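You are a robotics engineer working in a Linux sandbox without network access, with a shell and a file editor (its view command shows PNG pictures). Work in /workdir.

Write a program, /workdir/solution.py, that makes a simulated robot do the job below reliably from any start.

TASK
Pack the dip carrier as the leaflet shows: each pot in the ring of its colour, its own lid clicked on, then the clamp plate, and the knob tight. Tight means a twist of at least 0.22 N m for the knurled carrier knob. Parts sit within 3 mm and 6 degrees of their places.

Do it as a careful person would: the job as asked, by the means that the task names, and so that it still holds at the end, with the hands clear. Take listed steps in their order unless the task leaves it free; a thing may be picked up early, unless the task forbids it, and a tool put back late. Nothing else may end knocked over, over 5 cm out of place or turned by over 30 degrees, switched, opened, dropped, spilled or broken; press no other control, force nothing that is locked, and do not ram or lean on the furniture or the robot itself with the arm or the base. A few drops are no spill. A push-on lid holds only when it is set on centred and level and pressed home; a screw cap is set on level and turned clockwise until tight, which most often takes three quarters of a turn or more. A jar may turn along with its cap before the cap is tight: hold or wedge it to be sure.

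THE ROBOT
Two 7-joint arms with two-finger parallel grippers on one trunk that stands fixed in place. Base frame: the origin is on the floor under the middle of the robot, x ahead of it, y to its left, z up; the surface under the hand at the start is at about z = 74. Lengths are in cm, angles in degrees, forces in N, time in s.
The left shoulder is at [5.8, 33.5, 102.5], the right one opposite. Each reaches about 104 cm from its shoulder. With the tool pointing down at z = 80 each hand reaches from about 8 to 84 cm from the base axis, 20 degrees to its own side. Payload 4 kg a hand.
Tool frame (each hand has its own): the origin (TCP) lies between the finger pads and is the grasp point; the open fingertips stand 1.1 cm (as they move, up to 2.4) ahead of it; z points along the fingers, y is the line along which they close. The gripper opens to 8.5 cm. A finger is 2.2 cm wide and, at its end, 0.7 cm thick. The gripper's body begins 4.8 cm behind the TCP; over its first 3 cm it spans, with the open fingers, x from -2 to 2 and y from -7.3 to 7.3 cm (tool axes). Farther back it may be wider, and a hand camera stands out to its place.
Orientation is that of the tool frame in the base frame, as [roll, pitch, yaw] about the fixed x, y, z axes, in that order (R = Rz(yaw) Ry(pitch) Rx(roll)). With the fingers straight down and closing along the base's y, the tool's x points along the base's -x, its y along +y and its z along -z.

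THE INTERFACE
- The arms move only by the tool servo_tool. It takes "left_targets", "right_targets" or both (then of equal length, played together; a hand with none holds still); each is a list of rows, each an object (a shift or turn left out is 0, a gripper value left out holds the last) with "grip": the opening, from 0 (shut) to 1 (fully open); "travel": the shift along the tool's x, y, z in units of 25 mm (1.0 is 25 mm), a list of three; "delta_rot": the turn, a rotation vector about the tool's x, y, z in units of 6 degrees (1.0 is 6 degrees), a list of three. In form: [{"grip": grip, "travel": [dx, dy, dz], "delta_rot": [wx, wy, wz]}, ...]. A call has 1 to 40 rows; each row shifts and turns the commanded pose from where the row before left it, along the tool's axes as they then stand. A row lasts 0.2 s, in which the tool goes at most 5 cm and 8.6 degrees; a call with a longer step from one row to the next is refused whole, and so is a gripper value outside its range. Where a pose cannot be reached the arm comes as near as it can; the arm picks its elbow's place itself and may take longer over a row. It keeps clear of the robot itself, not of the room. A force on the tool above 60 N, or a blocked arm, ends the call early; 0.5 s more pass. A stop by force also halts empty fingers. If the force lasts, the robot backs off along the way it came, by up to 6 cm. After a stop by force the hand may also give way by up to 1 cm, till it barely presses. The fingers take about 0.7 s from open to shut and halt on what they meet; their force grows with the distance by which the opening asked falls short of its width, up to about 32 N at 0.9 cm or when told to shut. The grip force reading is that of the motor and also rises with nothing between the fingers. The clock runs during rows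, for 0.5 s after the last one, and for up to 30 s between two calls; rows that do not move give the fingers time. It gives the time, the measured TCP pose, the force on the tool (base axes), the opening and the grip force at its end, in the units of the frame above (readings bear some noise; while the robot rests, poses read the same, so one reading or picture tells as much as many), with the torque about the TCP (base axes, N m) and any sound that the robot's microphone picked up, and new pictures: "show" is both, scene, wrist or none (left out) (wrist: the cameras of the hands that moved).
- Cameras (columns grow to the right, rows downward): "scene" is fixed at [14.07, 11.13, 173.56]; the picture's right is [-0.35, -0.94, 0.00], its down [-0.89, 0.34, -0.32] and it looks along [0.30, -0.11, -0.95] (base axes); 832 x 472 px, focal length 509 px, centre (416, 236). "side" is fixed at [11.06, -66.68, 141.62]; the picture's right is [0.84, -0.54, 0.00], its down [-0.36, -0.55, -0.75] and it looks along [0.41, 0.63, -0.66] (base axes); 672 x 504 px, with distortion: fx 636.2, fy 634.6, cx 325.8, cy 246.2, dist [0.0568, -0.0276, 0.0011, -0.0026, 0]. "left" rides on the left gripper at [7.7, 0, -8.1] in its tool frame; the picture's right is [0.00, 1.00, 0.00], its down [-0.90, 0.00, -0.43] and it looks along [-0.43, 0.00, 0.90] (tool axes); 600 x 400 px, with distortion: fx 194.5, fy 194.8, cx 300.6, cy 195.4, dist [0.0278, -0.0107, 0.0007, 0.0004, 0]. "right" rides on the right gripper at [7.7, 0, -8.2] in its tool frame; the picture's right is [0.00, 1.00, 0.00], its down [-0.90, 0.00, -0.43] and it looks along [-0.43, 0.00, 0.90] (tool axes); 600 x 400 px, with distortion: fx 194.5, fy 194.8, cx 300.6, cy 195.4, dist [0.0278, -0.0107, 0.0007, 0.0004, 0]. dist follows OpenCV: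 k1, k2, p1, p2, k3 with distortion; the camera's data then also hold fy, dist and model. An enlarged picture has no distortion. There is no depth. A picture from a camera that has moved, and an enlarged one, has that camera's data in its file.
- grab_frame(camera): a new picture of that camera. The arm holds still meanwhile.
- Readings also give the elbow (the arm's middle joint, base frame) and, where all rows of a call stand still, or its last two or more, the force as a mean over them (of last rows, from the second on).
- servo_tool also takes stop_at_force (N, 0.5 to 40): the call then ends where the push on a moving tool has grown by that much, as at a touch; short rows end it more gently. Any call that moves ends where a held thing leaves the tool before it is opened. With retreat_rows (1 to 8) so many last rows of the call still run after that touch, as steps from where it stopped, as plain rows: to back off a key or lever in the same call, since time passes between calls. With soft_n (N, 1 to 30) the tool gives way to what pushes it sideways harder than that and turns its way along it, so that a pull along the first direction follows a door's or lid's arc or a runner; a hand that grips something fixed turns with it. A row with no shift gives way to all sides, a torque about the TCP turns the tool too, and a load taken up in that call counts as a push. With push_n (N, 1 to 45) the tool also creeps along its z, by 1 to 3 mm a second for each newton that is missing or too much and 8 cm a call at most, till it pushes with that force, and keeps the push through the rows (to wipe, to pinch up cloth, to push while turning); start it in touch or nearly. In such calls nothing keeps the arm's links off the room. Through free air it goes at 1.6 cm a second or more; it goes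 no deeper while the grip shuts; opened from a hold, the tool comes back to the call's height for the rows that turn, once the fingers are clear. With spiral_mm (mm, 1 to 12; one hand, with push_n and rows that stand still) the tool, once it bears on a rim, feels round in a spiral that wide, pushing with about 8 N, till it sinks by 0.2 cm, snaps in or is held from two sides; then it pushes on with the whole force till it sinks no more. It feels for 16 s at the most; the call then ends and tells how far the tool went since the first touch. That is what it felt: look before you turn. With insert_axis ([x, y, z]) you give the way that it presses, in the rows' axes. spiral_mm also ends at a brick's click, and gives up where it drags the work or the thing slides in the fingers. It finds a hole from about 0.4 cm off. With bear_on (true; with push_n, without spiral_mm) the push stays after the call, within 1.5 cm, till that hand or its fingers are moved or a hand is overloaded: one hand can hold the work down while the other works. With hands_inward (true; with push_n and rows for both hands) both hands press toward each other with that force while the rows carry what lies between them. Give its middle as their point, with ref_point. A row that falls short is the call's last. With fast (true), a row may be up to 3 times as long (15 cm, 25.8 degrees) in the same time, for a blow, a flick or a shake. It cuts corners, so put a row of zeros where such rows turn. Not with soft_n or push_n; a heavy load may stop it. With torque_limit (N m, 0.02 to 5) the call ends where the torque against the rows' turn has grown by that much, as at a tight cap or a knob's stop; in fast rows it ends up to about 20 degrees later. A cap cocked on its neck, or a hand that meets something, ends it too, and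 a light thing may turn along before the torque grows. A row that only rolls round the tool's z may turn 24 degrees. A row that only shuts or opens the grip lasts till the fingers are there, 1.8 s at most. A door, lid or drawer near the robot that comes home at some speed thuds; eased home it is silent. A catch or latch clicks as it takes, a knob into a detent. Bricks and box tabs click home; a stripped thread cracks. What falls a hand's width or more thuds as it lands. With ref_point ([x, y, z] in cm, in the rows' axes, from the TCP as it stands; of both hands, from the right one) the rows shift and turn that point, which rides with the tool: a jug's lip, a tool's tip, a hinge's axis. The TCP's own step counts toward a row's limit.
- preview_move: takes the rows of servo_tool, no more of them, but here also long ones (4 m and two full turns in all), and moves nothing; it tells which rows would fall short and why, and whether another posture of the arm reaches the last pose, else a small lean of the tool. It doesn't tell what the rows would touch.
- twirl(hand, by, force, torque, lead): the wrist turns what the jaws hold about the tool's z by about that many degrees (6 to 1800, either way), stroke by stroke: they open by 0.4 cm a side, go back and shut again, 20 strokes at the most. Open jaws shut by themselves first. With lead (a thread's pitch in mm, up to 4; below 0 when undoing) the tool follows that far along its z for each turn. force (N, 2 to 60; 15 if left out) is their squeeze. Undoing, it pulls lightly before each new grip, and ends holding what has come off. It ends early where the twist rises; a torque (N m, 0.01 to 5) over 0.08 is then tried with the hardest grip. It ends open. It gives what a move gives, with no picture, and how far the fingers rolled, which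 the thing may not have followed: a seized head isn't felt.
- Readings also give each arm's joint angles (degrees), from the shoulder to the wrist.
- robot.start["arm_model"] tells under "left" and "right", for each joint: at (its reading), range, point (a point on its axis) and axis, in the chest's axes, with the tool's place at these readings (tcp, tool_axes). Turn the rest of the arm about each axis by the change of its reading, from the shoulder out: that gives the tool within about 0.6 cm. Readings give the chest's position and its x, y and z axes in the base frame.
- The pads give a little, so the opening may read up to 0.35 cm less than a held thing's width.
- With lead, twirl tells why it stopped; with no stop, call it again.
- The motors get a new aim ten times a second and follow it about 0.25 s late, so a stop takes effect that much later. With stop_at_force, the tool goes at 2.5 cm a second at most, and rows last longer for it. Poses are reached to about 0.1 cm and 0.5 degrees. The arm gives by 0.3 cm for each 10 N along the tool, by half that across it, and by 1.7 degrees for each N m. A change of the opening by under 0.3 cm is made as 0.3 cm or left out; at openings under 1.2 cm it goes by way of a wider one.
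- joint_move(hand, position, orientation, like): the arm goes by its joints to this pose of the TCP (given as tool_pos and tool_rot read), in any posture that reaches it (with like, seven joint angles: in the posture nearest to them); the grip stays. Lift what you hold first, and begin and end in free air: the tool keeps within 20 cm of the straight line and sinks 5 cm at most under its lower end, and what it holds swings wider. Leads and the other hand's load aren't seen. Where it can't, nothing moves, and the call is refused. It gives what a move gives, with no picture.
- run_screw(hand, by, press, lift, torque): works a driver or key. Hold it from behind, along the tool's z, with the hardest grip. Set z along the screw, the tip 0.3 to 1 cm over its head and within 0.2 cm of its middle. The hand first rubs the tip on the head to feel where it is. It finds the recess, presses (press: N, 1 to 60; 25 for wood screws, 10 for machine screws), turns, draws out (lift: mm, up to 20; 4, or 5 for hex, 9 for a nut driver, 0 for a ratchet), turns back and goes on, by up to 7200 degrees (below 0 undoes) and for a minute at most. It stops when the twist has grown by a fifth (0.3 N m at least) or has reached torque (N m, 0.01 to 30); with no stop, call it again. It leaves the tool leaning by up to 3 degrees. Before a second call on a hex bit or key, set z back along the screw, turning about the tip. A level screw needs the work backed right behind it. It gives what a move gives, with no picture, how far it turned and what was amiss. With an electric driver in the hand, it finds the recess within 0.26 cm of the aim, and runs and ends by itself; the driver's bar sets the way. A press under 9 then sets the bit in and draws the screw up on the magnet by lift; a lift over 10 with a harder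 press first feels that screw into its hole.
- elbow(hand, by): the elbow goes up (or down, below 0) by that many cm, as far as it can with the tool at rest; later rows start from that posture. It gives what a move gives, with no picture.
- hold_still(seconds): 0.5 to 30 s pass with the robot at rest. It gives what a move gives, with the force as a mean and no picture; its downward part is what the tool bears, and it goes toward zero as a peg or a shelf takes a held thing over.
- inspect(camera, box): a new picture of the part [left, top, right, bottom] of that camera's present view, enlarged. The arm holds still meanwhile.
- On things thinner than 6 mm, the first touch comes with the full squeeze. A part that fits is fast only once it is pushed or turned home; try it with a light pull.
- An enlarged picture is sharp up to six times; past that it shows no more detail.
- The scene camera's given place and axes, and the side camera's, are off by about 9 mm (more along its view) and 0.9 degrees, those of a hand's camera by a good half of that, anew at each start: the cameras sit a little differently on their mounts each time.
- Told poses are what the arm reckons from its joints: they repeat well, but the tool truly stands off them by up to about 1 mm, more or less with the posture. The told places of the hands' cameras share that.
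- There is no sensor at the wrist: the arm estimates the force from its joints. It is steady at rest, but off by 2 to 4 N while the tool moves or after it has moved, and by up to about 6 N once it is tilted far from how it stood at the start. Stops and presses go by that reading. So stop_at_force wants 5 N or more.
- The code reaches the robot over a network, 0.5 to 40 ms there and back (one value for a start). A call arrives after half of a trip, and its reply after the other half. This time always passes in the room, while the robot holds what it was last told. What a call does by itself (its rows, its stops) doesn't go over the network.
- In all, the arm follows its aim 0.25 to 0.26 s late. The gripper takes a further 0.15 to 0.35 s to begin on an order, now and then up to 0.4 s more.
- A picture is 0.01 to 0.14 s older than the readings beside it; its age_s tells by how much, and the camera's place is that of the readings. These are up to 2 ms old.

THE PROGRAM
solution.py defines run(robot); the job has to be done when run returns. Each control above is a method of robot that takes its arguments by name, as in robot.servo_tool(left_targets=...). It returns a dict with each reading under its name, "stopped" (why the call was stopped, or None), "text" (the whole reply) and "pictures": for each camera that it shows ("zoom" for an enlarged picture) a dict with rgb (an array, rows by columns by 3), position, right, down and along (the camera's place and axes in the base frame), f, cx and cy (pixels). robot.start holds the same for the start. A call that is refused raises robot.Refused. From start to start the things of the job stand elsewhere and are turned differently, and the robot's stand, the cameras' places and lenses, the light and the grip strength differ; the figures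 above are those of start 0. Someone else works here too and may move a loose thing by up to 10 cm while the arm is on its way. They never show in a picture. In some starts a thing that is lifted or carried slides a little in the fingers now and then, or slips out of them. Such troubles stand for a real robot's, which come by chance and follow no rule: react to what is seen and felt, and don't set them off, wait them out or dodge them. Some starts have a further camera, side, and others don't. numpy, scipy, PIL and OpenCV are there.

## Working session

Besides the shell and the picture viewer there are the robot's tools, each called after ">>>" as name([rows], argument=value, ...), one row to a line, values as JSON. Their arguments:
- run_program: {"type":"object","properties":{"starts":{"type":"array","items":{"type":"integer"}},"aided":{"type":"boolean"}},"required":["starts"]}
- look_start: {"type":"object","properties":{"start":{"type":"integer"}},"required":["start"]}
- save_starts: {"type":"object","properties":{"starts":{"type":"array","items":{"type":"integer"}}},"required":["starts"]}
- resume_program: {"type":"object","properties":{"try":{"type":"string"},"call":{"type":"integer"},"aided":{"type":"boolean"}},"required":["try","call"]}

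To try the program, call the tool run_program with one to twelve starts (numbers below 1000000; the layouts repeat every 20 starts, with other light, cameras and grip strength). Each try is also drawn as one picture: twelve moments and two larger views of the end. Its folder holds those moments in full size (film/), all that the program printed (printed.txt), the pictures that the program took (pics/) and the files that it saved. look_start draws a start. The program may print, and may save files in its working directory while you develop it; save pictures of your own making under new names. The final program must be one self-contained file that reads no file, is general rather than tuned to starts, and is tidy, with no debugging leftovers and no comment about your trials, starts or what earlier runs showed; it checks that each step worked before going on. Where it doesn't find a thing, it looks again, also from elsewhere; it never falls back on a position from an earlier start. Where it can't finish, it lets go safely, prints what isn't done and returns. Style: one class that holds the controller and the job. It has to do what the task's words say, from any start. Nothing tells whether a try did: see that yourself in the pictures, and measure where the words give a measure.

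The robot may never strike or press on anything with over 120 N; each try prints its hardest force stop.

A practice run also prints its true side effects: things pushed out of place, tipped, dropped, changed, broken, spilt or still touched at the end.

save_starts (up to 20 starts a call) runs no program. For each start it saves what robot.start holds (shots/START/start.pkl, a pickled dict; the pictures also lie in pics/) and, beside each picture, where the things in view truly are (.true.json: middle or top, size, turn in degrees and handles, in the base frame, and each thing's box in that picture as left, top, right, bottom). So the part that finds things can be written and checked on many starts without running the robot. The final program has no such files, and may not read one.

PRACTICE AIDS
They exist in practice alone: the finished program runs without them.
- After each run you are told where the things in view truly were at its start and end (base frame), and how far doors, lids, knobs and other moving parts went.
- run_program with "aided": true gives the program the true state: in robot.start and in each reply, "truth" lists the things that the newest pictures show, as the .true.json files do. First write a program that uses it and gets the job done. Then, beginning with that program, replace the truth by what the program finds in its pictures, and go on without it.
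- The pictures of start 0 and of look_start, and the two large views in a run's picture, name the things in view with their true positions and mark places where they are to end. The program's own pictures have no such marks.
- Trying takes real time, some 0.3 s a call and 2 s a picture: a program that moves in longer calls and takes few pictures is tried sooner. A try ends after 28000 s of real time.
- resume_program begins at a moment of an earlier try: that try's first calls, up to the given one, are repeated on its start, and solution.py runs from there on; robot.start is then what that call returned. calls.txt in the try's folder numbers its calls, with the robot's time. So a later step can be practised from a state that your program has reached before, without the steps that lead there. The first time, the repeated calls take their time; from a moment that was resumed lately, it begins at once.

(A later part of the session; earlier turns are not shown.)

```bash
cd /workdir && ls && wc -l vis.py ctl.py && cat vis.py
```

```text
__pycache__
all.txt
c1.py
c2.py
cal.pkl
cal0.pkl
col.pkl
ctl.py
ctl_v1.py
dbg.py
ds.py
e1.py
e10.py
e2.py
e3.py
e4.py
e5.py
e6.py
e7.py
e8.py
e9.py
ed.py
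f1.py
f2.py
fit0.py
lg.sh
lib.py
mk.sh
mont.py
pics
pv.py
r1.py
r2.py
res.pkl
runs
shots
sol.py
solution.py
start0
t1.py
t2.py
t3.py
t4.py
t5.py
t6.py
v
vis.py
vis_v1.py
x0.pkl
x1.pkl
  457 vis.py
  644 ctl.py
 1101 total
"""Pack the dip carrier: pots into their rings, lids clicked on, clamp plate, knob tight.

Lengths are in cm, angles in degrees, forces in N. Every part is round, so it is found by
fitting its outline to the edges in the hand cameras' pictures.
"""
from types import SimpleNamespace as Record

import cv2
import numpy as np
from scipy.ndimage import gaussian_filter1d, maximum_filter, maximum_filter1d
from scipy.optimize import least_squares, linear_sum_assignment
from scipy.spatial.transform import Rotation

UP = np.array([0.0, 0.0, 1.0])
COLOURS = ("white", "blue", "green", "yellow", "red")
STEPS = [(kind, colour) for kind in ("pot", "lid") for colour in COLOURS] + [("plate", None), ("knob", None)]
TABLE_Z, BOARD = 74.0, 0.8
BASE_RADIUS, BASE_HEIGHT = 10.3, 1.6
RING_CIRCLE, RING_OUTER, RING_INNER, RING_HEIGHT = 6.8, 3.07, 2.44, 1.25
POST_RADIUS, POST_HEIGHT = 0.4, 7.3
RINGS = RING_CIRCLE * np.array([[np.cos(a), np.sin(a), 0] for a in np.radians(72 * np.arange(5))])

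# A part's place is the middle of its top face (the plate's: of its hub; the carrier's: of its
# base). Its solids are cylinders, as (radius, top, bottom) along its axis from there.
SOLIDS = {
    "pot": [(2.35, 0, -4.0)],
    "lid": [(2.75, 0, -1.1)],
    "plate": [(1.3, 0, -1.4), (5.8, -1.4, -1.7)],
    "knob": [(1.7, 0, -1.9), (1.0, -1.9, -2.5)],
    "carrier": [(POST_RADIUS, POST_HEIGHT, 0)],
}
# Height of a packed part's top over the carrier's base.
SEATS = {"pot": 4.0, "lid": 4.3, "plate": 6.0, "knob": 8.5}


# ---------------------------------------------------------------- geometry

def unit(v):
    return v / np.maximum(np.linalg.norm(v, axis=-1, keepdims=True), 1e-9)


def turn(vector):
    return Rotation.from_rotvec(vector, degrees=True).as_matrix()


def swing(a, b):
    """The shortest rotation that takes direction a to direction b."""
    return turn(unit(np.cross(a, b)) * angle(a, b))


def angle(a, b):
    return float(np.degrees(np.arctan2(np.linalg.norm(np.cross(a, b)), np.dot(a, b))))


def flat_distance(a, b):
    return float(np.hypot(a[0] - b[0], a[1] - b[1]))


def make_body(kind, pos, rot=None, colour=None):
    return Record(kind=kind, colour=colour, pos=np.array(pos, float),
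                  rot=np.eye(3) if rot is None else rot, score=0.0)


def moved(body, pos=None, rot=None):
    return make_body(body.kind, body.pos if pos is None else pos,
                     body.rot if rot is None else rot, body.colour)


def tilt_of(body):
    return angle(body.rot[:, 2], UP)


def cylinders(body):
    """The body's solids as (middle of the top, axis, radius, length)."""
    axis = body.rot[:, 2]
    return [(body.pos + axis * top, axis, radius, top - bottom)
            for radius, top, bottom in SOLIDS[body.kind]]


def z_range(body):
    """Height of the body's lowest and highest point."""
    heights = [top[2] - axis[2] * depth + side * radius * np.hypot(axis[0], axis[1])
               for top, axis, radius, length in cylinders(body)
               for depth in (0, length) for side in (-1, 1)]
    return min(heights), max(heights)


def tip_reach(width):
    """How far the fingertips stand ahead of the TCP; they swing on 5.7 cm links."""
    return np.sqrt(5.714 ** 2 - (width / 2 - 0.49) ** 2) - 3.27


def finger_cylinders(pos, rot, width):
    """Pads, brackets and links of both fingers, coarsely."""
    layout = [(-0.7, 0.4, 0, 0.42), (0, 0.4, 0, 0.42), (0.7, 0.4, 0, 0.42),
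              (0, 1.0, 0.9, 0.95), (0, 1.9, 3.7, 1.9)]
    return [(pos + rot @ [x, side * (width / 2 + out), tip_reach(width) - back], rot[:, 2], radius, 8.0)
            for side in (-1, 1) for x, out, back, radius in layout]


def hidden(points, eye, solids):
    """Which points lie behind one of the cylinders, seen from the eye."""
    blocked = np.zeros(len(points), bool)
    ray = eye - points
    for top, axis, radius, length in solids:
        start = points - top
        h, dh = start @ axis, ray @ axis + 1e-9
        ends = np.sort([-h / dh, (-length - h) / dh], axis=0).clip(0.004, 1)
        side, dside = start - np.outer(h, axis), ray - np.outer(dh, axis)
        t = np.clip(-(side * dside).sum(1) / ((dside ** 2).sum(1) + 1e-9), ends[0], ends[1])
        blocked |= (ends[0] < ends[1]) & (((side + t[:, None] * dside) ** 2).sum(1) < radius ** 2)
    return blocked


# ---------------------------------------------------------------- outlines

def contour(style, radius, height, count, centre=(0, 0, 0), bottom=None):
    """Rows (x, y, z, radius, a, b, straight) of points on one visible edge of a cylinder.

    A point lies a + b * graze round from the side that faces the camera, graze being the
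    angle at which the line of sight touches the wall.
    """
    s = (np.arange(count) + 0.5) / count * 2 - 1
    a, b, z = {
        "rim": (np.pi * s, 0 * s, height + 0 * s),
        "foot": (0 * s, 0.85 * s, height + 0 * s),
        "back": (np.pi + 1.6 * s, 0 * s, height + 0 * s),
        "well": (np.pi + 1.1 * s, 0 * s, height + 0 * s),
        "wall": (0 * s, np.sign(s), height + np.abs(s) * ((bottom or 0) - height)),
    }[style]
    return np.column_stack([centre[0] + 0 * s, centre[1] + 0 * s, z, radius + 0 * s, a, b,
                            (style == "wall") + 0 * s])


OUTLINES = {kind: np.vstack(rows) for kind, rows in {
    "pot": [contour("back", 2.29, -0.03, 28), contour("rim", 2.05, 0, 48), contour("foot", 2.34, -3.88, 22),
            contour("well", 2.05, -0.75, 14), contour("wall", 2.35, -0.5, 20, bottom=-3.7)],
    "lid": [contour("rim", 2.75, -0.08, 72), contour("foot", 2.75, -1.1, 28)],
    "plate": [contour("rim", 5.8, -1.4, 90), contour("rim", 1.3, 0, 24), contour("rim", 0.46, 0, 12),
              contour("foot", 1.3, -1.4, 8), contour("wall", 1.3, -0.2, 6, bottom=-1.2)],
    "knob": [contour("back", 1.6, -0.22, 24), contour("rim", 1.6, -0.22, 32), contour("foot", 1.7, -1.92, 26),
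             contour("wall", 1.72, -0.55, 14, bottom=-1.8)],
    "carrier": [contour("rim", BASE_RADIUS, 0, 90), contour("rim", 0.32, POST_HEIGHT, 8)]
    + [rows for ring in RINGS for rows in (
        contour("rim", RING_OUTER, RING_HEIGHT, 36, ring), contour("foot", RING_OUTER, 0, 12, ring),
        contour("rim", RING_INNER, RING_HEIGHT - 0.2, 28, ring))],
}.items()}


def outline(body, eye, rows=None):
    """Points on the body's edges as seen from the eye, their tangents, and which are in sight."""
    rows = OUTLINES[body.kind] if rows is None else rows
    axis, radius, straight = body.rot[:, 2], rows[:, 3], rows[:, 6] > 0
    centres = body.pos + rows[:, :3] @ body.rot.T
    above = (eye - centres) @ axis
    toward = eye - centres - np.outer(above, axis) + 1e-6 * body.rot[:, 0]
    distance = np.linalg.norm(toward, axis=1)
    toward = unit(toward)
    phase = (rows[:, 4] + rows[:, 5] * np.arccos(np.minimum(radius / distance, 1)))[:, None]
    outward = toward * np.cos(phase) + np.cross(axis, toward) * np.sin(phase)
    tangents = np.where(straight[:, None], axis, np.cross(axis, outward))
    in_sight = (rows[:, 5] == 0) | (distance > radius + 0.12 * np.abs(above))
    return centres + outward * radius[:, None], tangents, in_sight


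# ---------------------------------------------------------------- pictures

def make_view(picture, mount, tool, width):
    """A picture made ready for edge fitting; mount is the camera's error (shift, turn)."""
    rgb = picture["rgb"].astype(np.float32)
    image = cv2.GaussianBlur(np.log(rgb + 0.4 * rgb.mean(2, keepdims=True) + 14), (0, 0), 0.8)
    axes = Rotation.from_matrix(np.array([picture[k] for k in ("right", "down", "along")]).T).as_matrix()
    view = Record(rgb=rgb, image=image, told=(np.array(picture["position"], float), axes),
                  f=picture["f"], centre=np.array([picture["cx"], picture["cy"]]) - 0.5,
                  grain=float(np.median(np.linalg.norm(image[:, 2:] - image[:, :-2], axis=2))) / 2,
                  fingers=finger_cylinders(*tool, width))
    return remount(view, mount)


def remount(view, mount):
    view.eye = view.told[0] + view.told[1] @ mount[:3]
    view.axes = view.told[1] @ turn(mount[3:])
    return view


def project(view, points):
    local = (points - view.eye) @ view.axes
    return view.centre + view.f * local[..., :2] / np.maximum(local[..., 2:], 0.1)


def in_frame(view, pixels, margin=4):
    height, width = view.image.shape[:2]
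    return ((pixels > margin) & (pixels < [width - 1 - margin, height - 1 - margin])).all(-1)


def sample(image, pixels):
    return cv2.remap(image, pixels.astype(np.float32), None, cv2.INTER_LINEAR,
                     borderMode=cv2.BORDER_REPLICATE)


def scan_edges(body, view, reach, others=()):
    """Scan the picture across the body's outline, by reach cm to either side.

    Gives for each point in sight the edges along its scan line (0..1), where they lie (cm), and
    how a shift and a turn of the body move the point along that line.
    """
    points, tangents, keep = outline(body, view.eye)
    pixels = project(view, points)
    keep &= in_frame(view, pixels)
    solids = view.fingers + [c for other in others for c in cylinders(other)]
    keep[keep] = ~hidden(points[keep], view.eye, solids)
    if keep.sum() < 8:
        return None
    points, tangents, pixels = points[keep], tangents[keep], pixels[keep]
    along = unit(project(view, points + 0.01 * tangents) - pixels)
    across = along[:, ::-1] * [1, -1]
    motion = np.stack([((project(view, points + step) - pixels) * across).sum(1)
                       for step in 0.01 * np.eye(3)], 1) / 0.01
    scale = np.linalg.norm(motion, axis=1).mean()
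    half = int(np.ceil(reach * scale)) + 3
    line = pixels[:, None] + across[:, None] * np.arange(-half - 1, half + 2)[:, None]
    strips = [sample(view.image, line + k * along[:, None]) for k in (-1.8, 0, 1.8)]
    mean = sum(strips) / 3
    slope = np.linalg.norm(mean[:, 2:] - mean[:, :-2], axis=2) / 2
    skew = np.linalg.norm(strips[2] - strips[0], axis=2)[:, 1:-1] / 3.6
    before, after = np.roll(slope, 1, 1), np.roll(slope, -1, 1)
    peak = (slope >= before) & (slope > after)
    peak[:, [0, -1]] = False
    floor = 1.5 * view.grain + 0.006
    edges = peak * slope ** 3 / (slope ** 3 + floor ** 3) * np.clip(1 - (1.5 * skew / (slope + 1e-6)) ** 2, 0, 1)
    edges *= np.sqrt(slope / (maximum_filter1d(slope, 7, axis=1) + 1e-6))
    shift = np.where(peak, 0.5 * (before - after) / np.minimum(before - 2 * slope + after, -1e-6), 0)
    motion /= scale
    return Record(points=points, pixels=pixels, across=across, scale=scale, half=half, edges=edges,
                  offsets=(np.arange(-half, half + 1) + shift) / scale, share=keep.mean(),
                  motion=np.hstack([motion, np.radians(np.cross(points - body.pos, motion))]))


def nearest_edges(scan, blur):
    """For each point of a scan the offset of its likeliest edge, and how well that fits (0..1)."""
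    blur = max(blur, 0.9 / scan.scale)
    fits = scan.edges * np.exp(-0.5 * (scan.offsets / blur) ** 2)
    rows, best = np.arange(len(fits)), fits.argmax(1)
    return scan.offsets[rows, best], fits[rows, best]


def fit(body, views, spread, reach, others=(), frame=np.eye(3), give_up=0.0):
    """The body, moved so that its outline lies on the pictures' edges, with a score (0..1).

    spread is the doubt about its place and turn (along, then about the frame's axes), reach how
    far off its outline may be. A random search closes in, least squares finish.
    """
    random = np.random.default_rng(1)
    axes = np.kron(np.eye(2), frame)
    stiffness = axes @ np.diag(1 / np.maximum(spread, 1e-3) ** 2) @ axes.T
    body, total = moved(body), np.zeros(6)
    stages = [r for r in reach * 0.62 ** np.arange(8) if r > 0.07]
    for stage, search in [(r, True) for r in stages] + [(r, False) for r in (0.07, 0.045, 0.03)]:
        scans = [s for s in (scan_edges(body, v, 2.5 * stage, others) for v in views) if s]
        if not scans:
            return body
        if give_up and stage < 0.5 * reach and np.hstack([nearest_edges(s, stage / 2)[1] for s in scans]).mean() < give_up:
            return body
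        motion = np.vstack([s.motion for s in scans])
        if search:
            root = np.linalg.cholesky(np.linalg.inv(motion.T @ motion / len(motion) * 5 / stage ** 2 + stiffness))
            tables = [gaussian_filter1d(s.edges, max(0.22 * stage * s.scale, 0.7), axis=1, mode="constant")
                      * 2.5 * max(0.22 * stage * s.scale, 0.7) for s in scans]
            step = np.zeros(6)
            for size in (1.0, 0.5, 0.25):
                steps = step + size * random.standard_normal((300, 6)) @ root.T
                steps[0] = step
                gain = -0.008 * len(motion) * np.einsum("ij,jk,ik->i", steps + total, stiffness, steps + total)
                for s, table in zip(scans, tables):
                    cells = np.rint(s.motion @ steps.T * s.scale + s.half).clip(0, 2 * s.half).astype(int)
                    gain += np.take_along_axis(np.minimum(table, 1), cells, 1).sum(0)
                step = steps[gain.argmax()]
        else:
            offsets, weights = np.hstack([nearest_edges(s, stage) for s in scans])
            weighted = motion.T * weights / 0.08 ** 2
            step = np.linalg.solve(weighted @ motion + stiffness, weighted @ offsets - stiffness @ total)
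        total += step
        body.pos, body.rot = body.pos + step[:3], turn(step[3:]) @ body.rot
    body.score = support(body, views, others)
    return body


def support(body, views, others=()):
    """The share of the body's outline that the pictures show as edges."""
    scans = [s for s in (scan_edges(body, v, 0.15, others) for v in views) if s]
    if sum(s.share for s in scans) < 0.25:
        return 0.0
    return float(np.concatenate([nearest_edges(s, 0.05)[1] for s in scans]).mean())


def tint(body, views, patch):
    """Median colour of a patch of the body, as shares of red, green and blue."""
    seen = [np.empty((0, 3))]
    for view in views:
        points, _, keep = outline(body, view.eye, patch)
        pixels = project(view, points)
        keep &= in_frame(view, pixels) & ~hidden(points, view.eye, view.fingers)
        seen.append(sample(view.rgb, pixels[None])[0][keep] + 2)
    seen = np.vstack(seen)
    return np.median(seen / seen.sum(1, keepdims=True), axis=0) if len(seen) else np.zeros(3)


GRID = 0.2


def circle_map(view, xs, ys, z, radius, blur=0.2):
    """For each cell of a level grid, how much of a circle about it the picture shows."""
    pixels = project(view, np.stack([*np.meshgrid(xs, ys, indexing="ij"), np.full((len(xs), len(ys)), z)], -1))
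    level = cv2.GaussianBlur(sample(view.image, pixels), (0, 0), 0.7)
    gx, gy = (cv2.Sobel(level, cv2.CV_32F, *d, scale=1 / 8) for d in ((0, 1), (1, 0)))
    xx, yy, xy = (gx * gx).sum(2), (gy * gy).sum(2), (gx * gy).sum(2)
    norm = in_frame(view, pixels) / (cv2.dilate(xx + yy, np.ones((3, 3))) + 0.03 ** 2)
    span = np.arange(-int(radius / GRID) - 4, int(radius / GRID) + 5) * GRID
    u, v = np.meshgrid(span, span, indexing="ij")
    ring = np.exp(-0.5 * ((np.hypot(u, v) - radius) / blur) ** 2) * GRID / (4 * np.pi * radius)
    phase = 2 * np.arctan2(v, u)
    return sum(cv2.filter2D(field * norm, -1, ring * wave, borderType=cv2.BORDER_CONSTANT)
               for field, wave in ((xx - yy, np.cos(phase)), (2 * xy, np.sin(phase))))


def load_of(carrier, kinds):
    """All that may hide the carrier once parts of these kinds are on it."""
    return [make_body(kind, carrier.pos + carrier.rot @ place + UP * SEATS[kind])
            for kind in kinds for place in (RINGS if kind in PATCHES else [np.zeros(3)])]


def spot_carrier(view, z, kinds):
    """The likeliest place of the five rings in one picture; parts of these kinds may be in them."""
    xs, ys = view.eye[0] + np.arange(-35, 35, GRID), view.eye[1] + np.arange(-40, 40, GRID)
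    circles = [(RING_HEIGHT, RING_OUTER), (RING_HEIGHT, RING_INNER)]
    circles += [(SEATS[kind], CIRCLES[kind][0]) for kind in kinds if kind in PATCHES]
    rings = sum(circle_map(view, xs, ys, z + height, radius) for height, radius in circles)
    base = circle_map(view, xs, ys, z, BASE_RADIUS, 0.3)
    best = (-np.inf, None)
    for yaw in range(0, 72, 3):
        shifts = np.rint(RINGS @ turn(UP * yaw).T / GRID).astype(int)
        votes = 3 * base + sum(np.roll(rings, -shift[:2], (0, 1)) for shift in shifts)
        i, j = np.unravel_index(votes.argmax(), votes.shape)
        if votes[i, j] > best[0]:
            best = (votes[i, j], make_body("carrier", [xs[i], ys[j], z], turn(UP * yaw)))
    return fit(best[1], [view], (1, 1, 1, 1, 1, 4), 0.4, load_of(best[1], kinds))


def calibrate(carrier, views):
    """The camera's error on its mount and the carrier's place, from views round the carrier."""
    matches = []
    for view in views:
        seen = fit(carrier, [view], (1, 1, 1, 1, 1, 3), 1.1)
        scan = scan_edges(seen, view, 0.15)
        if seen.score > 0.4:
            offsets, weights = nearest_edges(scan, 0.05)
            matches.append((view, (scan.points - seen.pos) @ seen.rot, scan, offsets, np.sqrt(weights)))
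    if len(matches) < 3:
        return None

    def placed(x):
        return moved(carrier, carrier.pos + [x[6], x[7], 0], turn(UP * x[8]) @ carrier.rot)

    def misfit(x):
        body = placed(x)
        errors = [weights * (((project(remount(view, x[:6]), body.pos + local @ body.rot.T) - scan.pixels)
                              * scan.across).sum(1) / scan.scale - offsets)
                  for view, local, scan, offsets, weights in matches]
        return np.concatenate(errors + [0.1 * x[:6]])

    result = least_squares(misfit, np.zeros(9))
    return result.x[:6], placed(result.x)


# ---------------------------------------------------------------- finding parts

# For each kind: radius and height of its plainest circle, and its lean over a board's edge.
CIRCLES = {"pot": (2.2, 4.0, 18), "lid": (2.75, 1.0, 13), "plate": (5.8, 0.3, 5), "knob": (1.6, 2.3, 37)}
# Rough shares of red, green and blue under warm light; they only serve to name the rings.
TINTS = np.array([[.46, .33, .21], [.25, .31, .44], [.31, .51, .18], [.62, .36, .02], [.81, .13, .06]])


def resting(kind, xy, rot, floor):
    """A part with its top over xy and its lowest point at that height."""
    body = make_body(kind, [xy[0], xy[1], 0], rot)
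    body.pos[2] = floor - z_range(body)[0]
    return body


def spot_parts(views, centre, span, floor, kinds, fixed):
    """The loose parts of these kinds within span of the centre, upright or leaning on an edge.

    They lie near the height floor, be that beside the carrier or on it; fixed is the carrier
    and what is packed.
    """
    carrier = fixed[0]
    xs, ys = (c + np.arange(-span, span, GRID) for c in centre[:2])
    within = np.hypot(xs[:, None] - carrier.pos[0], ys - carrier.pos[1]) < BASE_RADIUS + 1
    allowed = within if floor > carrier.pos[2] else ~within
    spots = []
    for kind in kinds:
        radius, height, _ = CIRCLES[kind]
        votes = allowed * sum(circle_map(v, xs, ys, floor + height, radius, 0.3).clip(0) for v in views)
        peaks = np.argwhere((votes == maximum_filter(votes, 15)) & (votes > 0.1))
        peaks = sorted(peaks, key=lambda p: -votes[tuple(p)])[:3 if kind == "plate" else 14]
        spots += [(kind, (xs[i], ys[j])) for i, j in peaks]

    def taken(xy, parts):
        return any(flat_distance(xy, part.pos) < CIRCLES[part.kind][0] + 0.8 for part in parts)

    fits = []
    for heading in (None, *np.radians(np.arange(0, 360, 60))):
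        for kind, xy in spots:
            if heading is None:
                guess = resting(kind, xy, None, floor)
            elif taken(xy, [body for body in fits if body.score > 0.6]):
                continue
            else:
                lean = turn(CIRCLES[kind][2] * np.array([np.cos(heading), np.sin(heading), 0]))
                guess = resting(kind, xy, lean, floor - BOARD / 2)
            body = fit(guess, views, (1, 1, 0.7, 12, 12, 0), 0.7, fixed, give_up=0.2)
            if (body.score > 0.38 and abs(z_range(body)[0] - floor) < 0.9 and tilt_of(body) < 48
                    and not any(b.kind == kind and np.linalg.norm(b.pos - body.pos) < 1 for b in fixed)):
                fits.append(body)
    parts = []
    for body in sorted(fits, key=lambda b: -b.score):
        if not taken(body.pos, parts):
            parts.append(body)
    return parts


def ring_tints(carrier, views):
    """For each colour its ring's number and how this camera sees that colour."""
    seen = np.array([tint(carrier, views, contour("rim", 2.8, RING_HEIGHT, 40, ring)) for ring in RINGS])
    rings = linear_sum_assignment(np.linalg.norm(TINTS[:, None] - seen, axis=2))[1]
    return rings, seen[rings]


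PATCHES = {
    "pot": [contour("rim", 2.2, 0, 24), contour("well", 2.05, -0.35, 20),
            np.vstack([contour("foot", 2.35, z, 12) for z in (-0.8, -1.6, -2.4)])],
    "lid": [np.vstack([contour("rim", r, 0, 24) for r in (1.2, 2.2)])],
}


def colour_of(body, views, tints):
    """The ring colour that a pot or lid has; glare pales a colour, but keeps its hue."""
    def hue(shares):
        balanced = shares / tints[0]
        return balanced @ np.exp(2j * np.pi * np.arange(3) / 3) / balanced.sum()

    shares = [s for s in (tint(body, views, p) for p in PATCHES.get(body.kind, ())) if s.any()]
    if not shares:
        return None
    seen = np.mean([hue(s) for s in shares])
    misses = [np.abs(seen - hue(t) * np.linspace(0.45, 1.8, 12)).min() for t in tints]
    return COLOURS[int(np.argmin(misses))]
```

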